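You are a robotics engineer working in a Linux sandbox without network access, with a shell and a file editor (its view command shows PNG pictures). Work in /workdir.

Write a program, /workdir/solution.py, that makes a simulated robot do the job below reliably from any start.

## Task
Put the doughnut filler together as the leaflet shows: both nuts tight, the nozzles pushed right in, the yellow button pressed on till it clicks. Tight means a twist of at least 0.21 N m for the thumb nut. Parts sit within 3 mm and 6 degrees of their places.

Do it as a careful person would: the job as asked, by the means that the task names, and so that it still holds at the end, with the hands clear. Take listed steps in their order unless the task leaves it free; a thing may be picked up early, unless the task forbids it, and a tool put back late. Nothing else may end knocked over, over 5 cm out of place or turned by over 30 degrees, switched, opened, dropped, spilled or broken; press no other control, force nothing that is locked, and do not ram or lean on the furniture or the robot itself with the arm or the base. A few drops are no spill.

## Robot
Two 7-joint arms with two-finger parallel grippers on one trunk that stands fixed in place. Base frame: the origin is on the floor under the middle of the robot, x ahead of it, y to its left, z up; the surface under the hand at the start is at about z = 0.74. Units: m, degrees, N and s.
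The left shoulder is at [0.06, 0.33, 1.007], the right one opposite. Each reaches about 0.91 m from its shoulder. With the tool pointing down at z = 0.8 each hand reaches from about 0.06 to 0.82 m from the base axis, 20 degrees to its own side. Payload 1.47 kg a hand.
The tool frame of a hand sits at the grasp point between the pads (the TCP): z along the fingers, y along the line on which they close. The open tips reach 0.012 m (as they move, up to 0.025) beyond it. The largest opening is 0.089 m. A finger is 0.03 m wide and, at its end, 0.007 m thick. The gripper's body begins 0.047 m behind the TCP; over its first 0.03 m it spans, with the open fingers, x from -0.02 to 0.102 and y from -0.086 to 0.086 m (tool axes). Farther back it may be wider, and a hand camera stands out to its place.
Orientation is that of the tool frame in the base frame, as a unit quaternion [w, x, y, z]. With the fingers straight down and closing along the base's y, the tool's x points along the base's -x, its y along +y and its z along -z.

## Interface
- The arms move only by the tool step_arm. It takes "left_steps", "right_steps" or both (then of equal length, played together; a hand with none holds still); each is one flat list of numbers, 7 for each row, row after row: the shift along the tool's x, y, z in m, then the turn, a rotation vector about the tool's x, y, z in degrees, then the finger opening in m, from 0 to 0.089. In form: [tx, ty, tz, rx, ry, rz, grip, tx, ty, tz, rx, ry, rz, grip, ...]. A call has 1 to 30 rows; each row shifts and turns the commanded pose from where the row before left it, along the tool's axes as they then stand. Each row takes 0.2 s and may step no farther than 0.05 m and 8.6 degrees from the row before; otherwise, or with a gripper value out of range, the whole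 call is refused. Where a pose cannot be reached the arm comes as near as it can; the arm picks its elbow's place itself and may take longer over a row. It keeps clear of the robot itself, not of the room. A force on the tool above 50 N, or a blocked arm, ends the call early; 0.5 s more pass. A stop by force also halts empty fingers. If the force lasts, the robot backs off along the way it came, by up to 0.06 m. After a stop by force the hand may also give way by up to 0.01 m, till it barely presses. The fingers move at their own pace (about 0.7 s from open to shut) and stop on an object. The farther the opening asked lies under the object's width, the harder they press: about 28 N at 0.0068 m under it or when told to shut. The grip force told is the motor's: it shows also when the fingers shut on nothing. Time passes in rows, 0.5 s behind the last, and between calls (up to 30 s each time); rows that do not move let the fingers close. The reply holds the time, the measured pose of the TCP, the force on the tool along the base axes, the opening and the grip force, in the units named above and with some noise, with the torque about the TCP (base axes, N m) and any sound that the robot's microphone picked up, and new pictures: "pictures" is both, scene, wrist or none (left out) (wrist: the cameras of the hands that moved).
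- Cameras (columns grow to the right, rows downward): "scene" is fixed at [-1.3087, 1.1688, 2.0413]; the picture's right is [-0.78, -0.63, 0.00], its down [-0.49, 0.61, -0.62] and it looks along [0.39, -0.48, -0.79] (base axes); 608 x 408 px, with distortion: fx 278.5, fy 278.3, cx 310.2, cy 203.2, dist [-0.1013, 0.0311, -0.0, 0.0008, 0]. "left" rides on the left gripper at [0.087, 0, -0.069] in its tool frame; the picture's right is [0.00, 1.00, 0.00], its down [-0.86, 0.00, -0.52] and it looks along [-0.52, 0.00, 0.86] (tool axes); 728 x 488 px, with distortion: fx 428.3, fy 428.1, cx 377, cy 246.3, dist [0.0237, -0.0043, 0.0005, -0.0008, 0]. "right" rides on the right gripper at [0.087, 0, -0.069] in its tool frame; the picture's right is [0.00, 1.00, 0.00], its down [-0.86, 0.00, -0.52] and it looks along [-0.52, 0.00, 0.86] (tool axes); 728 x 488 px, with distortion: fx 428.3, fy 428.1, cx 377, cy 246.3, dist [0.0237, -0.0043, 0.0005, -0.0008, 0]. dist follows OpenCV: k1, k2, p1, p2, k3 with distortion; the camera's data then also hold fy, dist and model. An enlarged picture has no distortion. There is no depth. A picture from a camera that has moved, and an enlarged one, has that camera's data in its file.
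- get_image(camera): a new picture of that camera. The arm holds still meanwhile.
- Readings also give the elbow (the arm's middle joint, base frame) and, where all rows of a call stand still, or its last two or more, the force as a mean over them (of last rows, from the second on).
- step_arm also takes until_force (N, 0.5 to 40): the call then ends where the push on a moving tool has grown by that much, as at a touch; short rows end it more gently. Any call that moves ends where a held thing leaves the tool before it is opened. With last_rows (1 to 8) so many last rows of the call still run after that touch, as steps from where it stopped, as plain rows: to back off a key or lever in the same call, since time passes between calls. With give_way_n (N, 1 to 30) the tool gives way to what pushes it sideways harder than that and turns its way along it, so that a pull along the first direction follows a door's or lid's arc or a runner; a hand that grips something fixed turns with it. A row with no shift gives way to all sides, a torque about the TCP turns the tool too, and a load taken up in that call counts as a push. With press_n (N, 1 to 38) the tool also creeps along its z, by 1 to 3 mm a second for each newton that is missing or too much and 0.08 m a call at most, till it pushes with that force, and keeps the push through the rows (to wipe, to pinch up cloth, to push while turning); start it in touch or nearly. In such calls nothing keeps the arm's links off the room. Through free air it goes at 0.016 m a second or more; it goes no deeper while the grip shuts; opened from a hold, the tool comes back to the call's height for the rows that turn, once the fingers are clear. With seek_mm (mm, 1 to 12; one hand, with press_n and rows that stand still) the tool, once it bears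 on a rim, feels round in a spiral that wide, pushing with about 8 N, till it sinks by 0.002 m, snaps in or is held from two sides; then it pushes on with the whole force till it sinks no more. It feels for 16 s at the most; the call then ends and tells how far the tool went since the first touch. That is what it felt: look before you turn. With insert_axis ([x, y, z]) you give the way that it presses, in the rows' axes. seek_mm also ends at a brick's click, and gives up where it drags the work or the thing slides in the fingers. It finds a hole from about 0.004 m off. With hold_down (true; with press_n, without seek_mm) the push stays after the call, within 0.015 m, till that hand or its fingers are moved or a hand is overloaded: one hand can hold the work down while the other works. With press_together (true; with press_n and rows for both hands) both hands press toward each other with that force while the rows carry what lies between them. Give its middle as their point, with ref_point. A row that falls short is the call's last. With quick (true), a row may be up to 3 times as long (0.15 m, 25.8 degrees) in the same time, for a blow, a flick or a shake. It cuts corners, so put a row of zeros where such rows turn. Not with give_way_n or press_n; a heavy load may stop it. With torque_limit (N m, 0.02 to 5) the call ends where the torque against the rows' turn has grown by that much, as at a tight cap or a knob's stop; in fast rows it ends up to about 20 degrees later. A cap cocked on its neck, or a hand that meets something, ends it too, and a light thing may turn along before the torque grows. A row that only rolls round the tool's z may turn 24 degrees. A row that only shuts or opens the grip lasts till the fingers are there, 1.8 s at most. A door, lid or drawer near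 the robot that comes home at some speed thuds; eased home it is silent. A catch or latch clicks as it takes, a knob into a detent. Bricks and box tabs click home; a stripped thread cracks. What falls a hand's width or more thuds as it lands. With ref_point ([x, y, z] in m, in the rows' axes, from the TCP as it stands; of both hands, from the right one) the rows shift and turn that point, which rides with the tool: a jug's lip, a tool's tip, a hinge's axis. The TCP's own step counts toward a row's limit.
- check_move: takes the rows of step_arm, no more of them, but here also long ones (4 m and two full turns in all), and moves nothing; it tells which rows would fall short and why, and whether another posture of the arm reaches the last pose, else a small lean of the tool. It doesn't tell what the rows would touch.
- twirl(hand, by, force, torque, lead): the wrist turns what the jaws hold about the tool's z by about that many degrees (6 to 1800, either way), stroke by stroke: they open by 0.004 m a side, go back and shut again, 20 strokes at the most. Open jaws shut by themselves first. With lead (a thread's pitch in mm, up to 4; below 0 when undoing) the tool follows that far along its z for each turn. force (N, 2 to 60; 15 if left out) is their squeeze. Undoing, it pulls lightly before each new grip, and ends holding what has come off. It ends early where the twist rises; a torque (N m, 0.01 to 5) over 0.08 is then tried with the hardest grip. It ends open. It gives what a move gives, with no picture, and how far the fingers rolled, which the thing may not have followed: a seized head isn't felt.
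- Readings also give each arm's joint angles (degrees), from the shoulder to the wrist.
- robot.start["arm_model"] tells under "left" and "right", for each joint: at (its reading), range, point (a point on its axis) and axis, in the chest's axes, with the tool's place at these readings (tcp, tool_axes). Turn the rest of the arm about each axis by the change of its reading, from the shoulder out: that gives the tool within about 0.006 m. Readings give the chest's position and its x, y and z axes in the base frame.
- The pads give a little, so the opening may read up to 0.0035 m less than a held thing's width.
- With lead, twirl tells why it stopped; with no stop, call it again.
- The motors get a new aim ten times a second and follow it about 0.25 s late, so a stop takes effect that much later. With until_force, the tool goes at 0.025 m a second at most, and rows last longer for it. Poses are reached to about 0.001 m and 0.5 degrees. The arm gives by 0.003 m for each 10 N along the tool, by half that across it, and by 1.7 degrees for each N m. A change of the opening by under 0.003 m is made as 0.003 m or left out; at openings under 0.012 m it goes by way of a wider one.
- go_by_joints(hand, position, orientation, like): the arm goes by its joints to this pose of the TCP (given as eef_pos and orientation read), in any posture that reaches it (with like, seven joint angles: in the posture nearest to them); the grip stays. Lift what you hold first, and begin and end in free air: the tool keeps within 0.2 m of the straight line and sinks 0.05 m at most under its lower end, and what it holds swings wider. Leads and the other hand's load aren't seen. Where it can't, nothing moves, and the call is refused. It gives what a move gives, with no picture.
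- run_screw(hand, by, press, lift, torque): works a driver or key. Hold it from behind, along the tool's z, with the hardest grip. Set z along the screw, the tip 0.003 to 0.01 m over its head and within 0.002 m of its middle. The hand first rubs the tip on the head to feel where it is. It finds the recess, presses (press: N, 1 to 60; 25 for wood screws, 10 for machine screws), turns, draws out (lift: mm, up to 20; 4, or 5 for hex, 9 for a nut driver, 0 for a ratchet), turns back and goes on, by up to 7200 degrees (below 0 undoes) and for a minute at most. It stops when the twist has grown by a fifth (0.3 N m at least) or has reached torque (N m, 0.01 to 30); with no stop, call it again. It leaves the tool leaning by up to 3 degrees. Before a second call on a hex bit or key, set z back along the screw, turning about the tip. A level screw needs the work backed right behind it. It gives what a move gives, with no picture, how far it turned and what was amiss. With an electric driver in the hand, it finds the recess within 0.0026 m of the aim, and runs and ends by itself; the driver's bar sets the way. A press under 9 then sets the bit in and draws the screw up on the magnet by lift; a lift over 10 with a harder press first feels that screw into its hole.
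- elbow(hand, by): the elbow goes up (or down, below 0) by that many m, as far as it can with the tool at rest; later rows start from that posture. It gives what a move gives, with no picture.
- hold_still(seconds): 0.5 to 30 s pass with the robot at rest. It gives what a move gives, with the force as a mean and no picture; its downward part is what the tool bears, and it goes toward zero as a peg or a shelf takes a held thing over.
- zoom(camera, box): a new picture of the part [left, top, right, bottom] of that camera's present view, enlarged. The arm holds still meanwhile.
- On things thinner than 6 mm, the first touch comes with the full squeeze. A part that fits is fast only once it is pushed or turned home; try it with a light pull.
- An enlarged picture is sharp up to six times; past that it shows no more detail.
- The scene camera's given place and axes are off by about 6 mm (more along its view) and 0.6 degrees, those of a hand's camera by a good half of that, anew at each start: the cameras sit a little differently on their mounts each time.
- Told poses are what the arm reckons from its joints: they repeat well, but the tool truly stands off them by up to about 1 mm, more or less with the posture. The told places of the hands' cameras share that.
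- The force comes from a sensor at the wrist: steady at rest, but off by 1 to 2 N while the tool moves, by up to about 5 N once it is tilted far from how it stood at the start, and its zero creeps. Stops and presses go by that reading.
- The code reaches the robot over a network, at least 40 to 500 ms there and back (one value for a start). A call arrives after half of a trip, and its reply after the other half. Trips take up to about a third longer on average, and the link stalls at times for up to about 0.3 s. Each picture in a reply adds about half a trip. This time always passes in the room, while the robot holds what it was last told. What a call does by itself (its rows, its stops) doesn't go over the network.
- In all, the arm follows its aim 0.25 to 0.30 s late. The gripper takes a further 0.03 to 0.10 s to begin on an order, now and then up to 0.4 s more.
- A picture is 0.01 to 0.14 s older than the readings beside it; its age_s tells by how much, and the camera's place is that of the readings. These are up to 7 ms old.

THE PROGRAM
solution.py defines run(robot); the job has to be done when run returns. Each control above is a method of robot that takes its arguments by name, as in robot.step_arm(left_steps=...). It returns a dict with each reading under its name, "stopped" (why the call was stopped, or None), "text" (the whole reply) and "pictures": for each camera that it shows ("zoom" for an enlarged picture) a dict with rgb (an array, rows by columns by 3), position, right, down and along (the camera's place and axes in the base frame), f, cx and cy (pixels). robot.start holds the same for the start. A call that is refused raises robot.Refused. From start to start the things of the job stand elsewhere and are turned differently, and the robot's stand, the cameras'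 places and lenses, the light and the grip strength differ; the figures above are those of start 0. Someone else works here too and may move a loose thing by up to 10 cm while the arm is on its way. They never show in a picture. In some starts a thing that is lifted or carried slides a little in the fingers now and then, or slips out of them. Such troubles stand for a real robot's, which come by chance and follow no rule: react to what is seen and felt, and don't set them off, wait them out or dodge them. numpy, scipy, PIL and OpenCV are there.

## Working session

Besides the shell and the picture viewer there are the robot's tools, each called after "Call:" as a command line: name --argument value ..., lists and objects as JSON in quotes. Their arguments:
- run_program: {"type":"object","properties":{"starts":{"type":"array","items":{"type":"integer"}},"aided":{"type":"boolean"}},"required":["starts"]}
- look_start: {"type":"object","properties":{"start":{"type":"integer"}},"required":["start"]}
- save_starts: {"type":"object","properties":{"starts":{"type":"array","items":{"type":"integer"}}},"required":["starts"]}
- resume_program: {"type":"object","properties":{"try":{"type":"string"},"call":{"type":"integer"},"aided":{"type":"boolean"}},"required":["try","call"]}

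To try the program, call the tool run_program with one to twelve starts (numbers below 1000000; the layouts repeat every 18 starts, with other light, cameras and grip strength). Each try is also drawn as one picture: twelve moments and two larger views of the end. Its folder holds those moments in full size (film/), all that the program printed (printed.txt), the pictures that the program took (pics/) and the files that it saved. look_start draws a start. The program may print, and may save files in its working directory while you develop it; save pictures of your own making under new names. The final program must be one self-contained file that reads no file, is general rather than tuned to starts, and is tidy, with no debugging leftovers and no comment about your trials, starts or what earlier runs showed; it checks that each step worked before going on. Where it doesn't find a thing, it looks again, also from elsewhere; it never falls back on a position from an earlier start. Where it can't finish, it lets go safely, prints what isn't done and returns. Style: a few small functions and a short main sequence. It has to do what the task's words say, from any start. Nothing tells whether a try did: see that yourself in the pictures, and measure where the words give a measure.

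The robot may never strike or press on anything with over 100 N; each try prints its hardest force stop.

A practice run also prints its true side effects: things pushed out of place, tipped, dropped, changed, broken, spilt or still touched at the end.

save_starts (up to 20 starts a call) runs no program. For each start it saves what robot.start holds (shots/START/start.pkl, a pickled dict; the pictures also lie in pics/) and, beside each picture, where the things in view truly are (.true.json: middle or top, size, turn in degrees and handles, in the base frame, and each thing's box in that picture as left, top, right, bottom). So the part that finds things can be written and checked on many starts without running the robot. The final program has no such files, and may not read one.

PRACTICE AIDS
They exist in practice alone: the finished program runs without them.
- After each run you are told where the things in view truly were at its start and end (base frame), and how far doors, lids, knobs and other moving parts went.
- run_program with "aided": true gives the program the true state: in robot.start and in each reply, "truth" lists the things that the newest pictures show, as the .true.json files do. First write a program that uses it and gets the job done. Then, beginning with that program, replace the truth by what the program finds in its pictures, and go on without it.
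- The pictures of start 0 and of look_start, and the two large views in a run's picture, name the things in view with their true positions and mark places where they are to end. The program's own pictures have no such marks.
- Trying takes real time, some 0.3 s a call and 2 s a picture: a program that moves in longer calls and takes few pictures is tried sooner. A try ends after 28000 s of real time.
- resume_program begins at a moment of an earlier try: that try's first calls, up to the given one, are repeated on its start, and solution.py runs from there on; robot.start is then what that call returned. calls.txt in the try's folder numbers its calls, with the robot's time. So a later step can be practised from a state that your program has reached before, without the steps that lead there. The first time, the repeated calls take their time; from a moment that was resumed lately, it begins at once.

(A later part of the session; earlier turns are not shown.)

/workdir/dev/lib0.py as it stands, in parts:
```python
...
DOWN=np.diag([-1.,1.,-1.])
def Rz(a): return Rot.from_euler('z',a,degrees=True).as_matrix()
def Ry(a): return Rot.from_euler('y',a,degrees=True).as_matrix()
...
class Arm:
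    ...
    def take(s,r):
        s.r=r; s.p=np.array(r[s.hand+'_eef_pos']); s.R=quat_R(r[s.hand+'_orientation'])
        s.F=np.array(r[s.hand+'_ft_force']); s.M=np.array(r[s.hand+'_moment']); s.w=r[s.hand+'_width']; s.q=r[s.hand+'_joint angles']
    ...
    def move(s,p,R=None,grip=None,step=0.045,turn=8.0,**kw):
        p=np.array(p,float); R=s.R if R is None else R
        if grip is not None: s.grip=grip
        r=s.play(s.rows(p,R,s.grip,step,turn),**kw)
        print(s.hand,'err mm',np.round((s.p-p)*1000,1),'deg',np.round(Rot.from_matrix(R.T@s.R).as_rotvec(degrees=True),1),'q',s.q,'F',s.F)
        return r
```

Call:
run_program --starts '[2]'

```text
start 2: the program ran to its end; ended at 5 s after 16 calls; force stops 0; side effects: none; picture: runs/004_start2/film.png
truly, at the start (base frame, m): doughnut filler base middle [0.41, -0.022, 0.804], turned -108.0 degrees; drip pan middle [0.265, -0.262, 0.772], turned -92.0 degrees; pump block middle [0.472, 0.281, 0.783], turned -89.0 degrees; green sleeve middle [0.339, -0.394, 0.778], turned -92.0 degrees; gasket middle [0.284, 0.276, 0.771], turned -89.0 degrees; head plate middle [0.376, 0.278, 0.782], turned -89.0 degrees; custard hopper middle [0.495, -0.389, 0.817], turned -92.0 degrees; hopper lid middle [0.499, -0.249, 0.78], turned -92.0 degrees; plunger middle [0.401, -0.346, 0.792], turned -92.0 degrees; filling nozzle middle [0.55, 0.352, 0.779], turned 1.0 degrees; filling nozzle middle [0.553, 0.224, 0.779], turned 1.0 degrees; thumb nut middle [0.344, -0.224, 0.77], turned -92.0 degrees; thumb nut middle [0.342, -0.299, 0.77], turned -92.0 degrees; plunger button middle [0.401, -0.266, 0.776], turned -92.0 degrees; drying board middle [0.412, 0.279, 0.761], turned -89.0 degrees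; leaflet middle [0.737, 0.223, 0.873], turned -84.0 degrees
truly, at the end (base frame, m): doughnut filler base middle [0.41, -0.022, 0.804], turned -108.0 degrees; drip pan middle [0.265, -0.262, 0.772], turned -92.0 degrees; pump block middle [0.472, 0.281, 0.783], turned -89.0 degrees; green sleeve middle [0.339, -0.394, 0.778], turned -92.0 degrees; gasket middle [0.284, 0.276, 0.771], turned -89.0 degrees; custard hopper middle [0.495, -0.389, 0.817], turned -92.0 degrees; hopper lid middle [0.499, -0.249, 0.78], turned -92.0 degrees; plunger middle [0.401, -0.346, 0.792], turned -92.0 degrees; thumb nut middle [0.344, -0.224, 0.77], turned -92.0 degrees; thumb nut middle [0.342, -0.299, 0.77], turned -92.0 degrees; plunger button middle [0.401, -0.266, 0.776], turned -92.0 degrees; drying board middle [0.412, 0.279, 0.761], turned -89.0 degrees; leaflet middle [0.737, 0.223, 0.873], turned -84.0 degrees; drying board middle [0.392, -0.316, 0.751], turned -92.0 degrees
left err mm [ 0.4  0.2 -0.3] deg [ 0.  -0.1  0.1] q [17.6, -25.4, -1.7, 146.3, -22.1, 26.7, -147.3] F [-0.3  0.7 -0.1]
left err mm [-0.4  0.  -0.4] deg [ 0.  -0.   0.1] q [20.0, -28.2, -2.7, 140.1, -19.3, 35.8, -150.4] F [0.1 0.6 0.1]
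```

```bash
cd /workdir; cat > dev/mont.py <<'E'
import cv2,numpy as np,sys,glob
# usage: mont.py out cols scale flip files...
out,cols,sc,flip=sys.argv[1],int(sys.argv[2]),float(sys.argv[3]),int(sys.argv[4])
ims=[]
for f in sys.argv[5:]:
    i=cv2.imread(f)
    if flip: i=i[::-1,::-1]
    W,H=int(728*sc),int(488*sc)
    k=min(W/i.shape[1],H/i.shape[0]); i=cv2.resize(i,(int(i.shape[1]*k),int(i.shape[0]*k)),interpolation=cv2.INTER_AREA)
    c=np.zeros((H,W,3),np.uint8); c[:i.shape[0],:i.shape[1]]=i
    cv2.putText(c,f.split('/')[-1][:-4],(5,16),0,0.5,(0,255,255),1); ims.append(c)
while len(ims)%cols: ims.append(np.zeros_like(ims[0]))
cv2.imwrite(out,np.vstack([np.hstack(ims[i:i+cols]) for i in range(0,len(ims),cols)]))
E
python3 dev/mont.py dev/a.png 3 0.85 1 $(ls runs/004_start2/pics/*zoom.png | head -6); python3 dev/mont.py dev/b.png 3 0.85 1 $(ls runs/004_start2/pics/*zoom.png | tail -6)
```

```text
(no output)
```

View /workdir/dev/a.png

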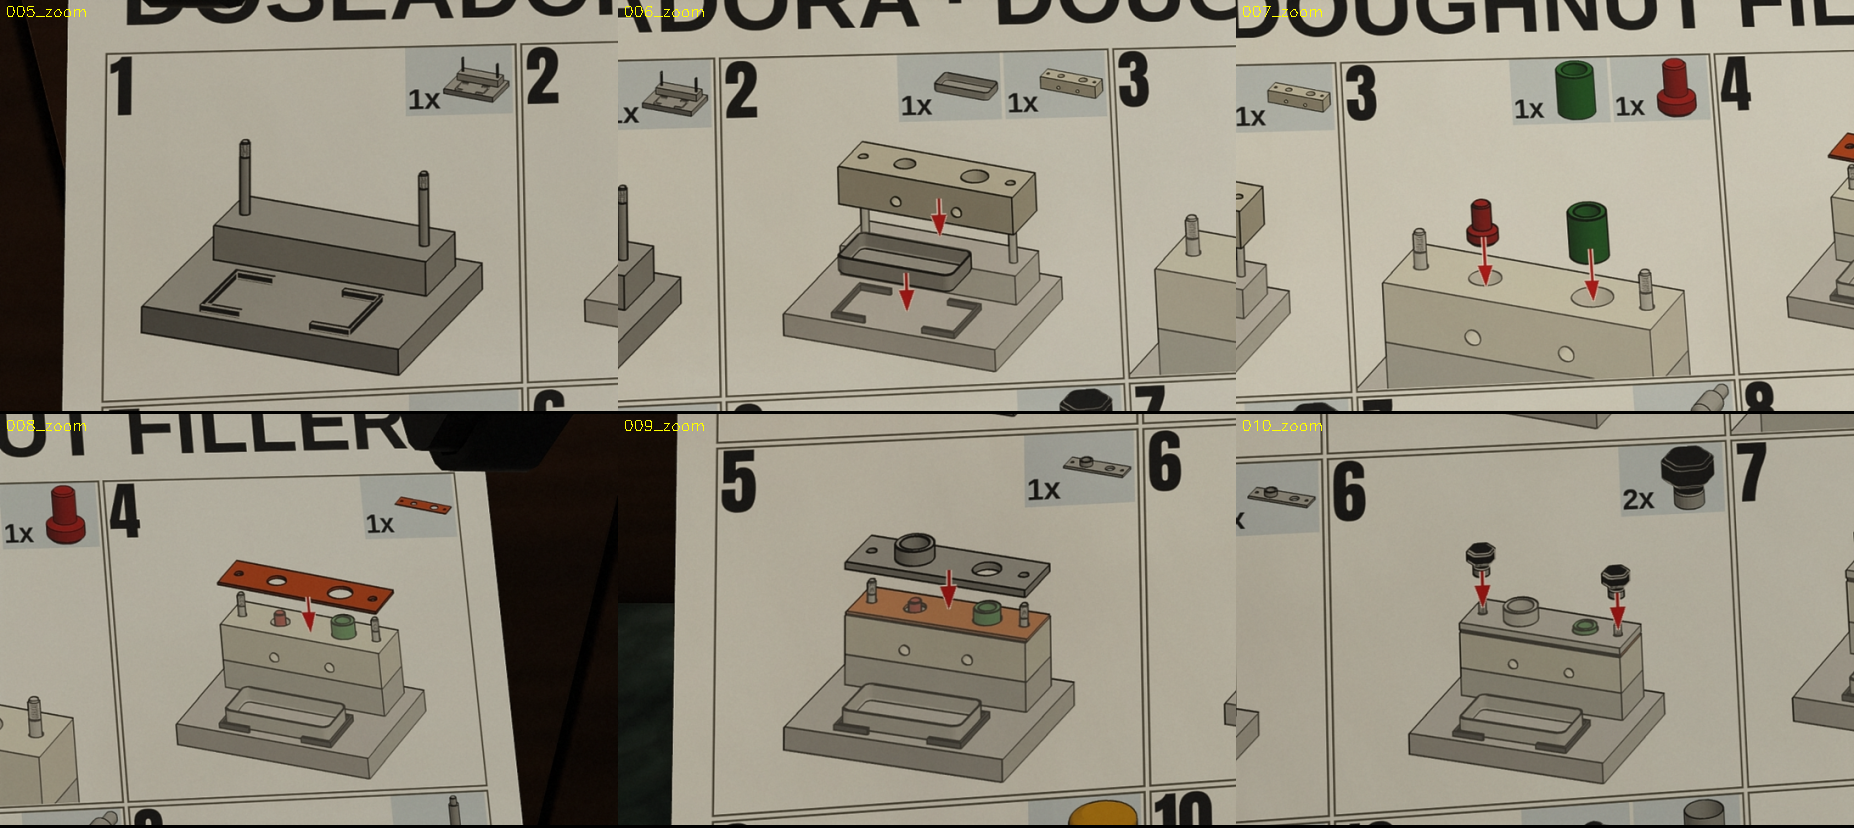

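View /workdir/dev/b.png

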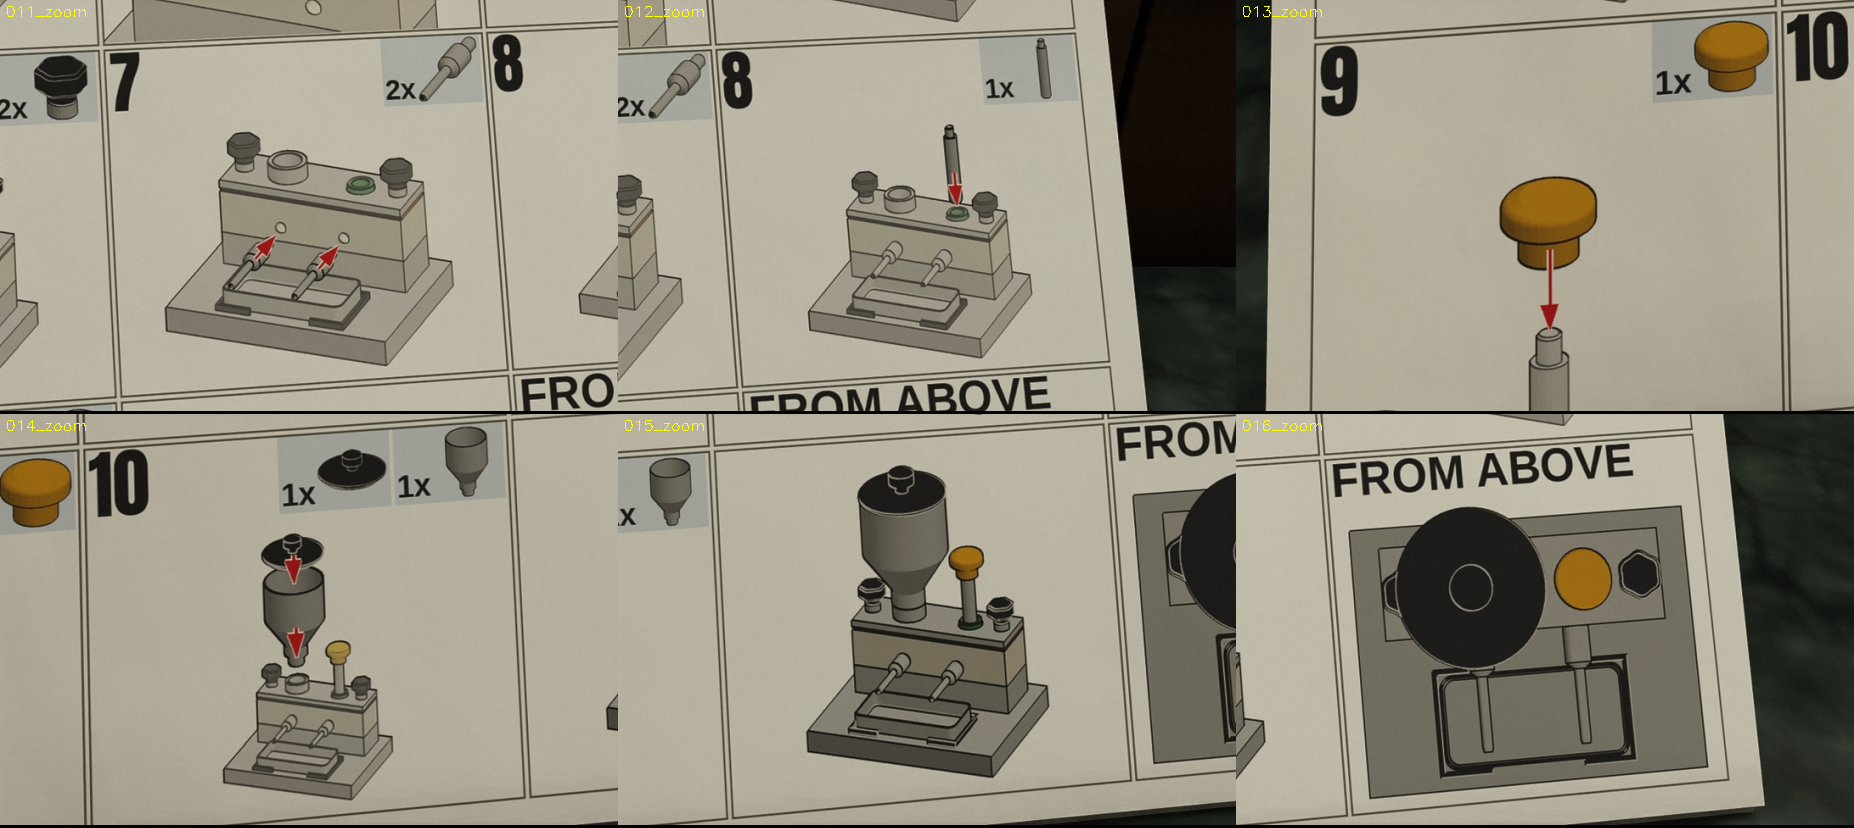

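```bash
cd /workdir; python3 - <<'E'
import json,pickle,numpy as np
for s in range(18):
    th={}
    for c in ['scene','right','left']:
        d=json.load(open(f'shots/{s}/pics/000_{c}.true.json'))
        for t in d['things']:
            th[(t['name'],str(t.get('centre')))]=t
    th=list(th.values())
    def loc(t,ref):
        a=np.radians(ref['yaw']); d=np.array(t['centre'])-ref['centre']
        return [int(round(1000*(d[0]*np.cos(a)+d[1]*np.sin(a)))),int(round(1000*(-d[0]*np.sin(a)+d[1]*np.cos(a)))),t['centre'][2],t['yaw']-ref['yaw'],t['tilt']]
    pan=[t for t in th if t['name']=='drip pan'][0]; blk=[t for t in th if t['name']=='pump block'][0]
    print(s,'pan',pan['centre'],pan['yaw'],'|',[(t['name'][-5:],loc(t,pan)) for t in th if t['name'] in('custard hopper','hopper lid','plunger','plunger button')])
    print('     blk',blk['centre'],blk['yaw'],[(t['name'][-5:],loc(t,blk)) for t in th if t['name'] in('gasket','head plate','filling nozzle')])
    print('     ',[(t['name'][-5:],loc(t,pan)) for t in th if t['name'] in('red valve','green sleeve','thumb nut')], [(t['name'],t['centre'],t['yaw']) for t in th if t['name']=='leaflet'])
E
```

```text
0 pan [0.275, -0.278, 0.772] -94.0 | [('opper', [120, 233, 0.817, 0.0, 0]), ('r lid', [-19, 233, 0.78, 0.0, 0]), ('unger', [81, 138, 0.792, 0.0, 0]), ('utton', [1, 135, 0.776, 0.0, 0])]
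     blk [0.5, 0.26, 0.783] -92.0 [('asket', [2, -188, 0.771, 0.0, 0]), ('plate', [0, -96, 0.782, 0.0, 0]), ('ozzle', [-70, 80, 0.779, 90.0, 0]), ('ozzle', [58, 81, 0.779, 90.0, 0])]
      [('leeve', [131, 77, 0.778, 0.0, 0]), ('b nut', [-39, 77, 0.77, 0.0, 0]), ('b nut', [36, 78, 0.77, 0.0, 0])] []
1 pan [0.328, -0.502, 0.772] -102.0 | [('opper', [120, 232, 0.817, 0.0, 0]), ('r lid', [-20, 233, 0.78, 0.0, 0]), ('unger', [80, 138, 0.792, 0.0, 0]), ('utton', [0, 136, 0.776, 0.0, 0])]
     blk [0.497, -0.01, 0.783] -85.0 [('asket', [0, -188, 0.771, 0.0, 0]), ('plate', [0, -96, 0.782, 0.0, 0]), ('ozzle', [-69, 80, 0.779, 90.0, 0]), ('ozzle', [59, 80, 0.779, 90.0, 0])]
      [('valve', [130, 2, 0.775, 0.0, 0]), ('leeve', [130, 78, 0.778, 0.0, 0]), ('b nut', [-40, 77, 0.77, 0.0, 0]), ('b nut', [35, 78, 0.77, 0.0, 0])] []
2 pan [0.265, -0.262, 0.772] -92.0 | [('opper', [119, 234, 0.817, 0.0, 0]), ('r lid', [-21, 233, 0.78, 0.0, 0]), ('unger', [79, 139, 0.792, 0.0, 0]), ('utton', [-1, 136, 0.776, 0.0, 0])]
     blk [0.472, 0.281, 0.783] -89.0 [('asket', [2, -188, 0.771, 0.0, 0]), ('plate', [1, -96, 0.782, 0.0, 0]), ('ozzle', [-70, 79, 0.779, 90.0, 0]), ('ozzle', [58, 80, 0.779, 90.0, 0])]
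      [('leeve', [129, 79, 0.778, 0.0, 0]), ('b nut', [-41, 78, 0.77, 0.0, 0]), ('b nut', [34, 78, 0.77, 0.0, 0])] [('leaflet', [0.737, 0.223, 0.873], -84.0)]
3 pan [0.453, -0.362, 0.772] -88.0 | [('opper', [120, 232, 0.817, 0.0, 0]), ('r lid', [-20, 233, 0.78, 0.0, 0]), ('unger', [80, 137, 0.792, 0.0, 0]), ('utton', [0, 135, 0.776, 0.0, 0])]
     blk [0.653, 0.125, 0.783] -84.0 [('asket', [1, -188, 0.771, 0.0, 0]), ('plate', [1, -96, 0.782, 0.0, 0]), ('ozzle', [-69, 80, 0.779, 90.0, 0]), ('ozzle', [59, 80, 0.779, 90.0, 0])]
      [('valve', [130, 2, 0.775, 0.0, 0]), ('leeve', [130, 78, 0.778, 0.0, 0]), ('b nut', [-40, 77, 0.77, 0.0, 0]), ('b nut', [35, 78, 0.77, 0.0, 0])] []
4 pan [0.515, 0.199, 0.772] -99.0 | [('opper', [119, 233, 0.817, 0.0, 0]), ('r lid', [-21, 233, 0.78, 0.0, 0]), ('unger', [79, 138, 0.792, 0.0, 0]), ('utton', [0, 136, 0.776, 0.0, 0])]
     blk [0.718, 0.713, 0.783] -94.0 [('asket', [-1, -188, 0.771, 0.0, 0]), ('plate', [0, -95, 0.782, 0.0, 0]), ('ozzle', [-70, 80, 0.779, 90.0, 0]), ('ozzle', [59, 80, 0.779, 90.0, 0])]
      [('valve', [130, 3, 0.775, 0.0, 0]), ('leeve', [129, 78, 0.778, 0.0, 0]), ('b nut', [-41, 78, 0.77, 0.0, 0]), ('b nut', [34, 78, 0.77, 0.0, 0])] []
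5 pan [0.553, -0.184, 0.772] -91.0 | [('opper', [119, 233, 0.817, 0.0, 0]), ('r lid', [-21, 233, 0.78, 0.0, 0]), ('unger', [80, 138, 0.792, 0.0, 0]), ('utton', [0, 136, 0.776, 0.0, 0])]
     blk [0.748, 0.362, 0.783] -93.0 [('asket', [0, -187, 0.771, 0.0, 0]), ('plate', [0, -95, 0.782, 0.0, 0]), ('ozzle', [-70, 80, 0.779, 90.0, 0]), ('ozzle', [58, 80, 0.779, 90.0, 0])]
      [('valve', [130, 3, 0.775, 0.0, 0]), ('leeve', [130, 78, 0.778, 0.0, 0]), ('b nut', [-40, 77, 0.77, 0.0, 0]), ('b nut', [35, 78, 0.77, 0.0, 0])] []
6 pan [0.321, -0.331, 0.772] -96.0 | [('opper', [120, 233, 0.817, 0.0, 0]), ('r lid', [-19, 233, 0.78, 0.0, 0]), ('unger', [80, 138, 0.792, 0.0, 0]), ('utton', [0, 136, 0.776, 0.0, 0])]
     blk [0.538, 0.215, 0.783] -79.0 [('asket', [1, -189, 0.771, 0.0, 0]), ('plate', [1, -96, 0.782, 0.0, 0]), ('ozzle', [-70, 79, 0.779, 90.0, 0]), ('ozzle', [57, 81, 0.779, 90.0, 0])]
      [('valve', [130, 3, 0.775, 0.0, 0]), ('leeve', [131, 78, 0.778, 0.0, 0]), ('b nut', [-39, 77, 0.77, 0.0, 0]), ('b nut', [35, 78, 0.77, 0.0, 0])] []
7 pan [0.559, -0.194, 0.772] -86.0 | [('opper', [120, 233, 0.817, 0.0, 0]), ('r lid', [-20, 233, 0.78, 0.0, 0]), ('unger', [80, 138, 0.792, 0.0, 0]), ('utton', [-1, 135, 0.776, 0.0, 0])]
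     blk [0.768, 0.364, 0.783] -89.0 [('asket', [0, -188, 0.771, 0.0, 0]), ('plate', [0, -96, 0.782, 0.0, 0]), ('ozzle', [-69, 80, 0.779, 90.0, 0]), ('ozzle', [59, 80, 0.779, 90.0, 0])]
      [('valve', [130, 3, 0.775, 0.0, 0]), ('leeve', [130, 78, 0.778, 0.0, 0]), ('b nut', [-41, 78, 0.77, 0.0, 0]), ('b nut', [35, 78, 0.77, 0.0, 0])] []
8 pan [0.564, -0.162, 0.772] -90.0 | [('opper', [257, 222, 0.781, -34.0, 65]), ('r lid', [-20, 233, 0.78, 0.0, 0]), ('unger', [80, 138, 0.792, 0.0, 0]), ('utton', [0, 136, 0.776, 0.0, 0])]
     blk [0.752, 0.368, 0.783] -90.0 [('asket', [0, -188, 0.771, 0.0, 0]), ('plate', [0, -96, 0.782, 0.0, 0]), ('ozzle', [-69, 80, 0.779, 90.0, 0]), ('ozzle', [59, 80, 0.779, 90.0, 0])]
      [('valve', [130, 3, 0.775, 0.0, 0]), ('leeve', [130, 78, 0.778, 0.0, 0]), ('b nut', [-40, 78, 0.77, 0.0, 0]), ('b nut', [35, 78, 0.77, 0.0, 0])] []
9 pan [0.45, 0.006, 0.772] -91.0 | [('opper', [120, 233, 0.817, 0.0, 0]), ('r lid', [-19, 233, 0.78, 0.0, 0]), ('unger', [81, 138, 0.792, 0.0, 0]), ('utton', [1, 136, 0.776, 0.0, 0])]
     blk [0.634, 0.569, 0.783] -91.0 [('asket', [-1, -188, 0.771, 0.0, 0]), ('plate', [0, -96, 0.782, 0.0, 0]), ('ozzle', [-69, 80, 0.779, 90.0, 0]), ('ozzle', [59, 80, 0.779, 90.0, 0])]
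      [('valve', [130, 3, 0.775, 0.0, 0]), ('leeve', [131, 78, 0.778, 0.0, 0]), ('b nut', [-39, 78, 0.77, 0.0, 0]), ('b nut', [36, 79, 0.77, 0.0, 0])] []
10 pan [0.553, -0.294, 0.772] -77.0 | [('opper', [198, 153, 0.813, 168.0, 0]), ('r lid', [-18, 233, 0.78, 0.0, 0]), ('unger', [81, 137, 0.792, 0.0, 0]), ('utton', [2, 136, 0.776, 0.0, 0])]
     blk [0.724, 0.277, 0.783] -91.0 [('asket', [1, -188, 0.771, 0.0, 0]), ('plate', [1, -96, 0.782, 0.0, 0]), ('ozzle', [-69, 80, 0.779, 90.0, 0]), ('ozzle', [59, 80, 0.779, 90.0, 0])]
      [('valve', [130, 2, 0.775, 0.0, 0]), ('leeve', [131, 77, 0.778, 0.0, 0]), ('b nut', [-39, 78, 0.77, 0.0, 0]), ('b nut', [35, 78, 0.77, 0.0, 0])] []
11 pan [0.323, -0.238, 0.772] -97.0 | [('opper', [121, 232, 0.817, 0.0, 0]), ('r lid', [-20, 233, 0.78, 0.0, 0]), ('unger', [80, 138, 0.792, 0.0, 0]), ('utton', [0, 136, 0.776, 0.0, 0])]
     blk [0.537, 0.262, 0.783] -84.0 [('asket', [1, -188, 0.771, 0.0, 0]), ('plate', [1, -96, 0.782, 0.0, 0]), ('ozzle', [-70, 80, 0.779, 90.0, 0]), ('ozzle', [58, 80, 0.779, 90.0, 0])]
      [('leeve', [130, 77, 0.778, 0.0, 0]), ('b nut', [-40, 78, 0.77, 0.0, 0]), ('b nut', [35, 78, 0.77, 0.0, 0])] []
12 pan [0.473, -0.197, 0.772] -94.0 | [('opper', [119, 233, 0.817, 0.0, 0]), ('r lid', [-21, 233, 0.78, 0.0, 0]), ('unger', [80, 138, 0.792, 0.0, 0]), ('utton', [0, 135, 0.776, 0.0, 0])]
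     blk [0.669, 0.369, 0.783] -89.0 [('asket', [-1, -188, 0.771, 0.0, 0]), ('plate', [-1, -96, 0.782, 0.0, 0]), ('ozzle', [-69, 81, 0.779, 90.0, 0]), ('ozzle', [59, 80, 0.779, 90.0, 0])]
      [('valve', [130, 3, 0.775, 0.0, 0]), ('leeve', [130, 78, 0.778, 0.0, 0]), ('b nut', [-40, 77, 0.77, 0.0, 0]), ('b nut', [35, 78, 0.77, 0.0, 0])] []
13 pan [0.289, -0.245, 0.772] -91.0 | [('opper', [121, 232, 0.817, 0.0, 0]), ('r lid', [-19, 233, 0.78, 0.0, 0]), ('unger', [81, 137, 0.792, 0.0, 0]), ('utton', [1, 136, 0.776, 0.0, 0])]
     blk [0.56, 0.329, 0.783] -91.0 [('asket', [0, -188, 0.771, 0.0, 0]), ('plate', [0, -96, 0.782, 0.0, 0]), ('ozzle', [-70, 80, 0.779, 90.0, 0]), ('ozzle', [58, 80, 0.779, 90.0, 0])]
      [('leeve', [130, 77, 0.778, 0.0, 0]), ('b nut', [-40, 77, 0.77, 0.0, 0]), ('b nut', [35, 78, 0.77, 0.0, 0])] []
14 pan [0.41, -0.213, 0.772] -89.0 | [('opper', [252, 243, 0.781, 266.0, 65]), ('r lid', [-21, 232, 0.78, 0.0, 0]), ('unger', [79, 139, 0.792, 0.0, 0]), ('utton', [-1, 136, 0.776, 0.0, 0])]
     blk [0.624, 0.312, 0.783] -93.0 [('asket', [1, -188, 0.771, 0.0, 0]), ('plate', [0, -96, 0.782, 0.0, 0]), ('ozzle', [-70, 79, 0.779, 90.0, 0]), ('ozzle', [58, 80, 0.779, 90.0, 0])]
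      [('valve', [130, 4, 0.775, 0.0, 0]), ('leeve', [129, 79, 0.778, 0.0, 0]), ('b nut', [-41, 78, 0.77, 0.0, 0]), ('b nut', [34, 78, 0.77, 0.0, 0])] []
15 pan [0.436, -0.27, 0.772] -90.0 | [('opper', [121, 232, 0.817, 0.0, 0]), ('r lid', [-19, 233, 0.78, 0.0, 0]), ('unger', [81, 137, 0.792, 0.0, 0]), ('utton', [1, 136, 0.776, 0.0, 0])]
     blk [0.643, 0.267, 0.783] -82.0 [('asket', [1, -188, 0.771, 0.0, 0]), ('plate', [1, -96, 0.782, 0.0, 0]), ('ozzle', [-71, 80, 0.779, 90.0, 0]), ('ozzle', [58, 81, 0.779, 90.0, 0])]
      [('valve', [130, 2, 0.775, 0.0, 0]), ('leeve', [130, 77, 0.778, 0.0, 0]), ('b nut', [-40, 78, 0.77, 0.0, 0]), ('b nut', [35, 78, 0.77, 0.0, 0])] []
16 pan [0.354, 0.087, 0.772] -85.0 | [('opper', [121, 232, 0.817, 0.0, 0]), ('r lid', [-20, 233, 0.78, 0.0, 0]), ('unger', [80, 138, 0.792, 0.0, 0]), ('utton', [0, 136, 0.776, 0.0, 0])]
     blk [0.603, 0.661, 0.783] -91.0 [('asket', [1, -188, 0.771, 0.0, 0]), ('plate', [1, -96, 0.782, 0.0, 0]), ('ozzle', [-69, 80, 0.779, 90.0, 0]), ('ozzle', [59, 80, 0.779, 90.0, 0])]
      [('valve', [130, 3, 0.775, 0.0, 0]), ('leeve', [130, 78, 0.778, 0.0, 0]), ('b nut', [-40, 78, 0.77, 0.0, 0]), ('b nut', [35, 78, 0.77, 0.0, 0])] []
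17 pan [0.404, -0.132, 0.772] -89.0 | [('opper', [121, 232, 0.817, 0.0, 0]), ('r lid', [-19, 233, 0.78, 0.0, 0]), ('unger', [81, 138, 0.792, 0.0, 0]), ('utton', [1, 136, 0.776, 0.0, 0])]
     blk [0.606, 0.42, 0.783] -89.0 [('asket', [-1, -188, 0.771, 0.0, 0]), ('plate', [-1, -96, 0.782, 0.0, 0]), ('ozzle', [-69, 80, 0.779, 90.0, 0]), ('ozzle', [59, 79, 0.779, 90.0, 0])]
      [('valve', [130, 2, 0.775, 0.0, 0]), ('leeve', [130, 77, 0.778, 0.0, 0]), ('b nut', [-40, 78, 0.77, 0.0, 0]), ('b nut', [35, 77, 0.77, 0.0, 0])] []
```

```bash
cd /workdir; cat >> dev/lib0.py <<'E'
CAM_P=np.array([0.087,0,-0.069]); CAM_A=np.array([-0.517,0,0.856])
def proj(pic,P):
    d=np.array(P)-pic['position']; z=d@pic['along']
    return np.array([pic['cx']+pic['f']*(d@pic['right'])/z, pic['cy']+pic['f']*(d@pic['down'])/z])
LOG=[]
def view(arm,P,dist,yaw=0,tilt=0,zooms=(),up=0.0):
    R=Rz(yaw)@Ry(tilt)@DOWN
    ax=Ry(-up)@CAM_A if up else CAM_A
    p=np.array(P)-R@(ax*dist)-R@CAM_P
    arm.move(p,R)
    arm.robot.hold_still(seconds=0.5)
    r=arm.robot.get_image(camera=arm.hand); arm.take(r); pic=r['pictures'][arm.hand]
    LOG.append(dict(hand=arm.hand,pic=pic,p=arm.p,R=arm.R,zoom=False,truth=r.get('truth')))
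    for Q,half in zooms:
        u,v=proj(pic,Q); h=half*pic['f']/((np.array(Q)-pic['position'])@pic['along'])
        box=[int(max(0,u-1.49*h)),int(max(0,v-h)),int(min(727,u+1.49*h)),int(min(487,v+h))]
        try:
            r=arm.robot.zoom(camera=arm.hand,box=box)
            LOG.append(dict(hand=arm.hand,pic=r['pictures']['zoom'],p=arm.p,R=arm.R,zoom=True))
        except Exception as e: print('zoom',e)
def save():
    import pickle; pickle.dump(LOG,open('log.pkl','wb'))
E
cat dev/lib0.py > solution.py; cat >> solution.py <<'E'
def run(robot):
    L=Arm(robot,'left'); Rr=Arm(robot,'right')
    Rr.move([0.35,-0.42,1.1])
    B=[0.451,-0.006,0.79]
    view(L,B,0.33,0,0); view(L,B,0.30,0,28,zooms=[([0.49,0.07,0.84],0.04),([0.49,-0.08,0.84],0.04)])
    view(L,B,0.30,-60,0); view(L,B,0.30,-120,0); view(L,B,0.28,-90,-25)
    view(L,B,0.28,-20,-30,zooms=[([0.49,0.07,0.84],0.04)])
    L.move([0.40,0.2,1.05],DOWN)
    for P in ([0.56,0.329,0.80],[0.464,0.331,0.79],[0.372,0.333,0.772]):
        view(L,P,0.22,0,28); view(L,P,0.22,0,-15)
    N=[0.641,0.27,0.779]
    view(L,N,0.22,0,15,zooms=[(N,0.04)])
    view(L,[0.56,0.329,0.78],0.28,-70,-10,zooms=[(N,0.04)])
    view(L,[0.45,0.329,0.78],0.25,-90,-25)
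    L.move([0.35,0.40,1.1],DOWN)
    pan=[0.289,-0.245,0.772];val=[0.29,-0.375,0.775];sl=[0.364,-0.376,0.778];nut=[0.365,-0.281,0.775];but=[0.425,-0.248,0.776];pl=[0.425,-0.328,0.81];lid=[0.521,-0.23,0.78];hop=[0.519,-0.37,0.83]
    view(Rr,[0.33,-0.31,0.77],0.25,0,28,zooms=[(pan,0.05),(val,0.025),(sl,0.025),(nut,0.025)])
    view(Rr,[0.47,-0.30,0.80],0.28,0,28,zooms=[(but,0.025),(pl,0.04),(lid,0.06),(hop,0.07)])
    view(Rr,[0.47,-0.30,0.80],0.30,40,-10)
    view(Rr,[0.36,-0.30,0.78],0.25,80,-30,zooms=[(pan,0.05),(val,0.025),(sl,0.025),(nut,0.025),(but,0.025),(pl,0.05)])
    Rr.move([0.35,-0.3,1.05])
    view(Rr,[0.5,-0.30,0.80],0.27,10,-35,zooms=[(but,0.025),(pl,0.05),(lid,0.05),(hop,0.08)])
    save()
E
```

```text
(no output)
```

Call:
run_program --starts '[13]' --aided true

```text
start 13: the program crashed; ended at 5 s after 4 calls; force stops 0; side effects: none; picture: runs/005_start13/film.png
truly, at the start (base frame, m): doughnut filler base middle [0.451, -0.006, 0.804], turned -89.0 degrees; drip pan middle [0.289, -0.245, 0.772], turned -91.0 degrees; pump block middle [0.56, 0.329, 0.783], turned -91.0 degrees; green sleeve middle [0.364, -0.376, 0.778], turned -91.0 degrees; gasket middle [0.372, 0.332, 0.771], turned -91.0 degrees; head plate middle [0.464, 0.331, 0.782], turned -91.0 degrees; custard hopper middle [0.519, -0.37, 0.817], turned -91.0 degrees; hopper lid middle [0.522, -0.23, 0.78], turned -91.0 degrees; plunger middle [0.425, -0.328, 0.792], turned -91.0 degrees; filling nozzle middle [0.641, 0.398, 0.779], turned -1.0 degrees; filling nozzle middle [0.639, 0.27, 0.779], turned -1.0 degrees; thumb nut middle [0.367, -0.206, 0.77], turned -91.0 degrees; thumb nut middle [0.366, -0.281, 0.77], turned -91.0 degrees; plunger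 button middle [0.425, -0.248, 0.776], turned -91.0 degrees; drying board middle [0.415, -0.298, 0.751], turned -91.0 degrees; drying board middle [0.5, 0.33, 0.761], turned -91.0 degrees
truly, at the end (base frame, m): doughnut filler base middle [0.451, -0.006, 0.804], turned -89.0 degrees; drip pan middle [0.289, -0.245, 0.772], turned -91.0 degrees; pump block middle [0.56, 0.329, 0.783], turned -91.0 degrees; red valve middle [0.289, -0.375, 0.775], turned -91.0 degrees; green sleeve middle [0.364, -0.376, 0.778], turned -91.0 degrees; gasket middle [0.372, 0.332, 0.771], turned -91.0 degrees; head plate middle [0.464, 0.331, 0.782], turned -91.0 degrees; custard hopper middle [0.519, -0.37, 0.817], turned -91.0 degrees; hopper lid middle [0.522, -0.23, 0.78], turned -91.0 degrees; plunger middle [0.425, -0.328, 0.792], turned -91.0 degrees; filling nozzle middle [0.641, 0.398, 0.779], turned -1.0 degrees; filling nozzle middle [0.639, 0.27, 0.779], turned -1.0 degrees; thumb nut middle [0.367, -0.206, 0.77], turned -91.0 degrees; thumb nut middle [0.366, -0.281, 0.77], turned -91.0 degrees; plunger button middle [0.425, -0.248, 0.776], turned -91.0 degrees; drying board middle [0.415, -0.298, 0.751], turned -91.0 degrees
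right err mm [0.5 0.3 0.6] deg [0. 0. 0.] q [62.4, -59.0, -41.4, 121.5, -36.2, 106.3, -153.5] F [ 0.2  0.1 -0.1]
left err mm [-0.5  0.1  0.7] deg [ 0.  -0.1 -0.1] q [48.3, -4.1, -0.7, 115.4, -0.1, 68.7, -132.3] F [-0.4  0.2  0.2]
Traceback (most recent call last):
  File "solution.py", line 62, in run
    view(L,B,0.33,0,0); view(L,B,0.30,0,28,zooms=[([0.49,0.07,0.84],0.04),([0.49,-0.08,0.84],0.04)])
    ~~~~^^^^^^^^^^^^^^
  File "solution.py", line 47, in view
    r=arm.robot.get_image(camera=arm.hand); arm.take(r); pic=r['pictures'][arm.hand]
                                            ~~~~~~~~^^^
  File "solution.py", line 15, in take
    s.r=r; s.p=np.array(r[s.hand+'_eef_pos']); s.R=quat_R(r[s.hand+'_orientation'])
                        ~^^^^^^^^^^^^^^^^^^^
KeyError: 'left_eef_pos'
```

```bash
cd /workdir; sed -i 's/    arm.robot.hold_still(seconds=0.5)/    arm.take(arm.robot.hold_still(seconds=0.5))/; s/r=arm.robot.get_image(camera=arm.hand); arm.take(r); pic/r=arm.robot.get_image(camera=arm.hand); pic/' dev/lib0.py solution.py
```

```text
(no output)
```

Call:
run_program --starts '[13]' --aided true

```text
start 13: the program ran to its end; ended at 74 s after 87 calls; force stops 0; side effects: none; picture: runs/006_start13/film.png
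truly, at the start (base frame, m): doughnut filler base middle [0.451, -0.006, 0.804], turned -89.0 degrees; drip pan middle [0.289, -0.245, 0.772], turned -91.0 degrees; pump block middle [0.56, 0.329, 0.783], turned -91.0 degrees; green sleeve middle [0.364, -0.376, 0.778], turned -91.0 degrees; gasket middle [0.372, 0.332, 0.771], turned -91.0 degrees; head plate middle [0.464, 0.331, 0.782], turned -91.0 degrees; custard hopper middle [0.519, -0.37, 0.817], turned -91.0 degrees; hopper lid middle [0.522, -0.23, 0.78], turned -91.0 degrees; plunger middle [0.425, -0.328, 0.792], turned -91.0 degrees; filling nozzle middle [0.641, 0.398, 0.779], turned -1.0 degrees; filling nozzle middle [0.639, 0.27, 0.779], turned -1.0 degrees; thumb nut middle [0.367, -0.206, 0.77], turned -91.0 degrees; thumb nut middle [0.366, -0.281, 0.77], turned -91.0 degrees; plunger button middle [0.425, -0.248, 0.776], turned -91.0 degrees; drying board middle [0.415, -0.298, 0.751], turned -91.0 degrees; drying board middle [0.5, 0.33, 0.761], turned -91.0 degrees
truly, at the end (base frame, m): doughnut filler base middle [0.451, -0.006, 0.804], turned -89.0 degrees; drip pan middle [0.289, -0.245, 0.772], turned -91.0 degrees; pump block middle [0.56, 0.329, 0.783], turned -91.0 degrees; green sleeve middle [0.364, -0.376, 0.778], turned -91.0 degrees; gasket middle [0.372, 0.332, 0.771], turned -91.0 degrees; head plate middle [0.464, 0.331, 0.782], turned -91.0 degrees; custard hopper middle [0.519, -0.37, 0.817], turned -91.0 degrees; hopper lid middle [0.522, -0.23, 0.78], turned -91.0 degrees; plunger middle [0.425, -0.328, 0.792], turned -91.0 degrees; filling nozzle middle [0.641, 0.398, 0.779], turned -1.0 degrees; filling nozzle middle [0.639, 0.27, 0.779], turned -1.0 degrees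; thumb nut middle [0.367, -0.206, 0.77], turned -91.0 degrees; thumb nut middle [0.366, -0.281, 0.77], turned -91.0 degrees; plunger button middle [0.425, -0.248, 0.776], turned -91.0 degrees; drying board middle [0.415, -0.298, 0.751], turned -91.0 degrees; drying board middle [0.5, 0.33, 0.761], turned -91.0 degrees
.6, 74.1, -175.4] F [-0.3 -0.4 -0.1]
left err mm [-42.1   0.6  -0.9] deg [  0.1  -0.2 -37.1] q [-19.4, 96.9, 128.4, 107.4, -84.6, 128.6, -175.3] F [-0.1  0.3  0.3]
left err mm [ -8.1 -63.7  54.9] deg [-1.3 24.1 -6.9] q [-16.0, 102.4, 133.3, 108.2, -89.1, 133.7, -175.2] F [ 0.3 -0.1  0.3]
left err mm [-0.3  0.6 -0.6] deg [-0.1 -0.3  0.3] q [-37.4, 96.0, 115.6, 154.5, -100.8, 108.5, -91.1] F [ 0.4 -0.1  0.1]
left err mm [-0.2  0.3  0.1] deg [0.  0.1 0. ] q [-44.4, 88.6, 136.5, 117.1, -62.7, 129.3, -96.7] F [-0.3 -0.2 -0.2]
left err mm [-0.9  0.1 -0.5] deg [ 0.1  0.4 -0.2] q [-31.9, 87.3, 115.4, 59.1, -83.4, 137.6, -143.6] F [-0.5 -1.3  0.1]
left err mm [-0.2  0.2  0.1] deg [ 0.2  0.2 -0. ] q [-77.5, 101.0, 115.6, 135.1, -92.3, 107.1, -127.2] F [-0.3  0.   0.2]
left err mm [-0.2 -0.1 -0.1] deg [-0.3  0.  -0.1] q [-53.7, 88.4, 109.2, 92.9, -64.6, 129.2, -128.8] F [-0.2 -1.3  0.1]
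left err mm [ 0.2  0.5 -0. ] deg [-0.   0.1 -0.1] q [-94.3, 100.8, 116.9, 153.0, -83.7, 103.6, -124.0] F [-0.3  0.3 -0.4]
left err mm [0.2 0.2 0.1] deg [-0.1 -0.2 -0. ] q [-70.9, 86.6, 106.1, 116.9, -56.1, 120.1, -123.6] F [-0.4 -0.7  0.5]
left err mm [-0.6  0.4  0.8] deg [ 0.2 -0.1 -0. ] q [-109.9, 114.3, 120.9, 169.9, -77.3, 110.8, -125.6] F [0.3 0.8 0.2]
left err mm [ 0.2  0.  -0.5] deg [0.1 0.2 0.2] q [-31.2, 77.7, 96.9, 62.8, -73.0, 114.2, -144.3] F [-0.6  0.1  0.2]
left err mm [ 51.4 -63.2 -16.5] deg [  1.4   9.6 -31.9] q [-56.6, 94.2, 117.4, 98.6, -85.6, 118.6, -175.2] F [-0.1  0.1 -0.3]
left err mm [131.9 -81.7  28. ] deg [ -7.1  22.7 -51.7] q [-56.5, 94.1, 117.3, 98.5, -85.6, 118.6, -175.2] F [-0.2  0.  -0.2]
left err mm [ 0.3  0.3 -0.4] deg [-0.1 -0.5  0.3] q [-82.1, 84.0, 145.0, 118.3, -50.6, 131.8, -125.5] F [ 0.   0.5 -0.2]
right err mm [ 0.  -0.6 -0.7] deg [0.2 0.4 0.2] q [91.1, -38.3, -77.9, 128.5, -25.5, 91.2, -147.8] F [ 0.5 -0.3  0.3]
right err mm [-0.1 -0.6 -0.6] deg [ 0.  -0.1  0. ] q [128.1, -41.9, -102.6, 89.7, -27.7, 106.3, -150.5] F [-0.2 -0.4  0.3]
right err mm [0.3 0.3 0.2] deg [-0.5  0.   0. ] q [77.5, -84.8, -54.7, 140.9, -58.6, 97.0, -175.3] F [ 0.2 -0.2 -0.2]
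right err mm [42.1 35.5 70.9] deg [11.  15.1 30.5] q [92.3, -115.7, -46.9, 142.3, -71.1, 121.8, -175.1] F [ 0.1 -0.4  0.1]
zoom -9 is not a number from 0 to 488
right err mm [-0.6 -0.9 -0.1] deg [0.1 0.  0.1] q [101.5, -96.9, -36.1, 136.5, -54.1, 116.1, -160.3] F [-0.4 -0.1 -0.2]
right err mm [-0.2  0.1 -0. ] deg [-0.2 -0.  -0.3] q [50.5, -111.3, -71.0, 177.0, -92.6, 83.4, -145.8] F [-0.2 -0.7 -0.1]
```

```bash
cd /workdir; ls runs/006_start13 runs/006_start13/pics | grep -v json | tr '\n' ' '; head -5 runs/006_start13/printed.txt; python3 dev/mont.py dev/a.png 3 0.85 1 $(ls runs/006_start13/pics/*.png | tail -n +4 | head -9);  python3 dev/mont.py dev/b.png 3 0.85 1 $(ls runs/006_start13/pics/*.png | tail -n +13 | head -12); python3 dev/mont.py dev/c.png 4 0.66 1 $(ls runs/006_start13/pics/*.png | tail -n +24 )
```

```text
runs/006_start13: calls.txt film film.png log.pkl pics printed.txt solution.py  runs/006_start13/pics: 000_left.png 000_right.png 000_scene.png 004_left.png 008_left.png 009_zoom.png 010_zoom.png 014_left.png 017_left.png 021_left.png 024_left.png 025_zoom.png 030_left.png 034_left.png 037_left.png 041_left.png 044_left.png 048_left.png 051_left.png 052_zoom.png 056_left.png 057_zoom.png 060_left.png 065_right.png 066_zoom.png 067_zoom.png 068_zoom.png 069_zoom.png 073_right.png 074_zoom.png 075_zoom.png 076_zoom.png 077_zoom.png 081_right.png 084_right.png 085_zoom.png 086_zoom.png 087_zoom.png 088_zoom.png 089_zoom.png 094_right.png 095_zoom.png 096_zoom.png 097_zoom.png 098_zoom.png right err mm [0.5 0.3 0.6] deg [0. 0. 0.] q [62.4, -59.0, -41.4, 121.5, -36.2, 106.3, -153.5] F [ 0.2  0.1 -0.1]
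left err mm [ 0.1 -0.2  0.1] deg [ 0.   0.  -0.1] q [48.3, -3.9, -0.7, 115.3, -0.1, 68.7, -132.3] F [-0.5  0.   0.2]
left err mm [ 0.2 -0.1 -0.1] deg [0.2 0.  0.1] q [34.4, 35.2, -4.5, 64.4, 16.9, 104.7, -149.1] F [-0.6 -0.6  0.7]
left err mm [0.4 0.4 0.2] deg [-0.2 -0.1  0.3] q [-51.1, 33.8, 102.7, 117.4, -34.6, 74.1, -175.4] F [-0.3 -0.4 -0.1]
left err mm [-42.1   0.6  -0.9] deg [  0.1  -0.2 -37.1] q [-19.4, 96.9, 128.4, 107.4, -84.6, 128.6, -175.3] F [-0.1  0.3  0.3]
```

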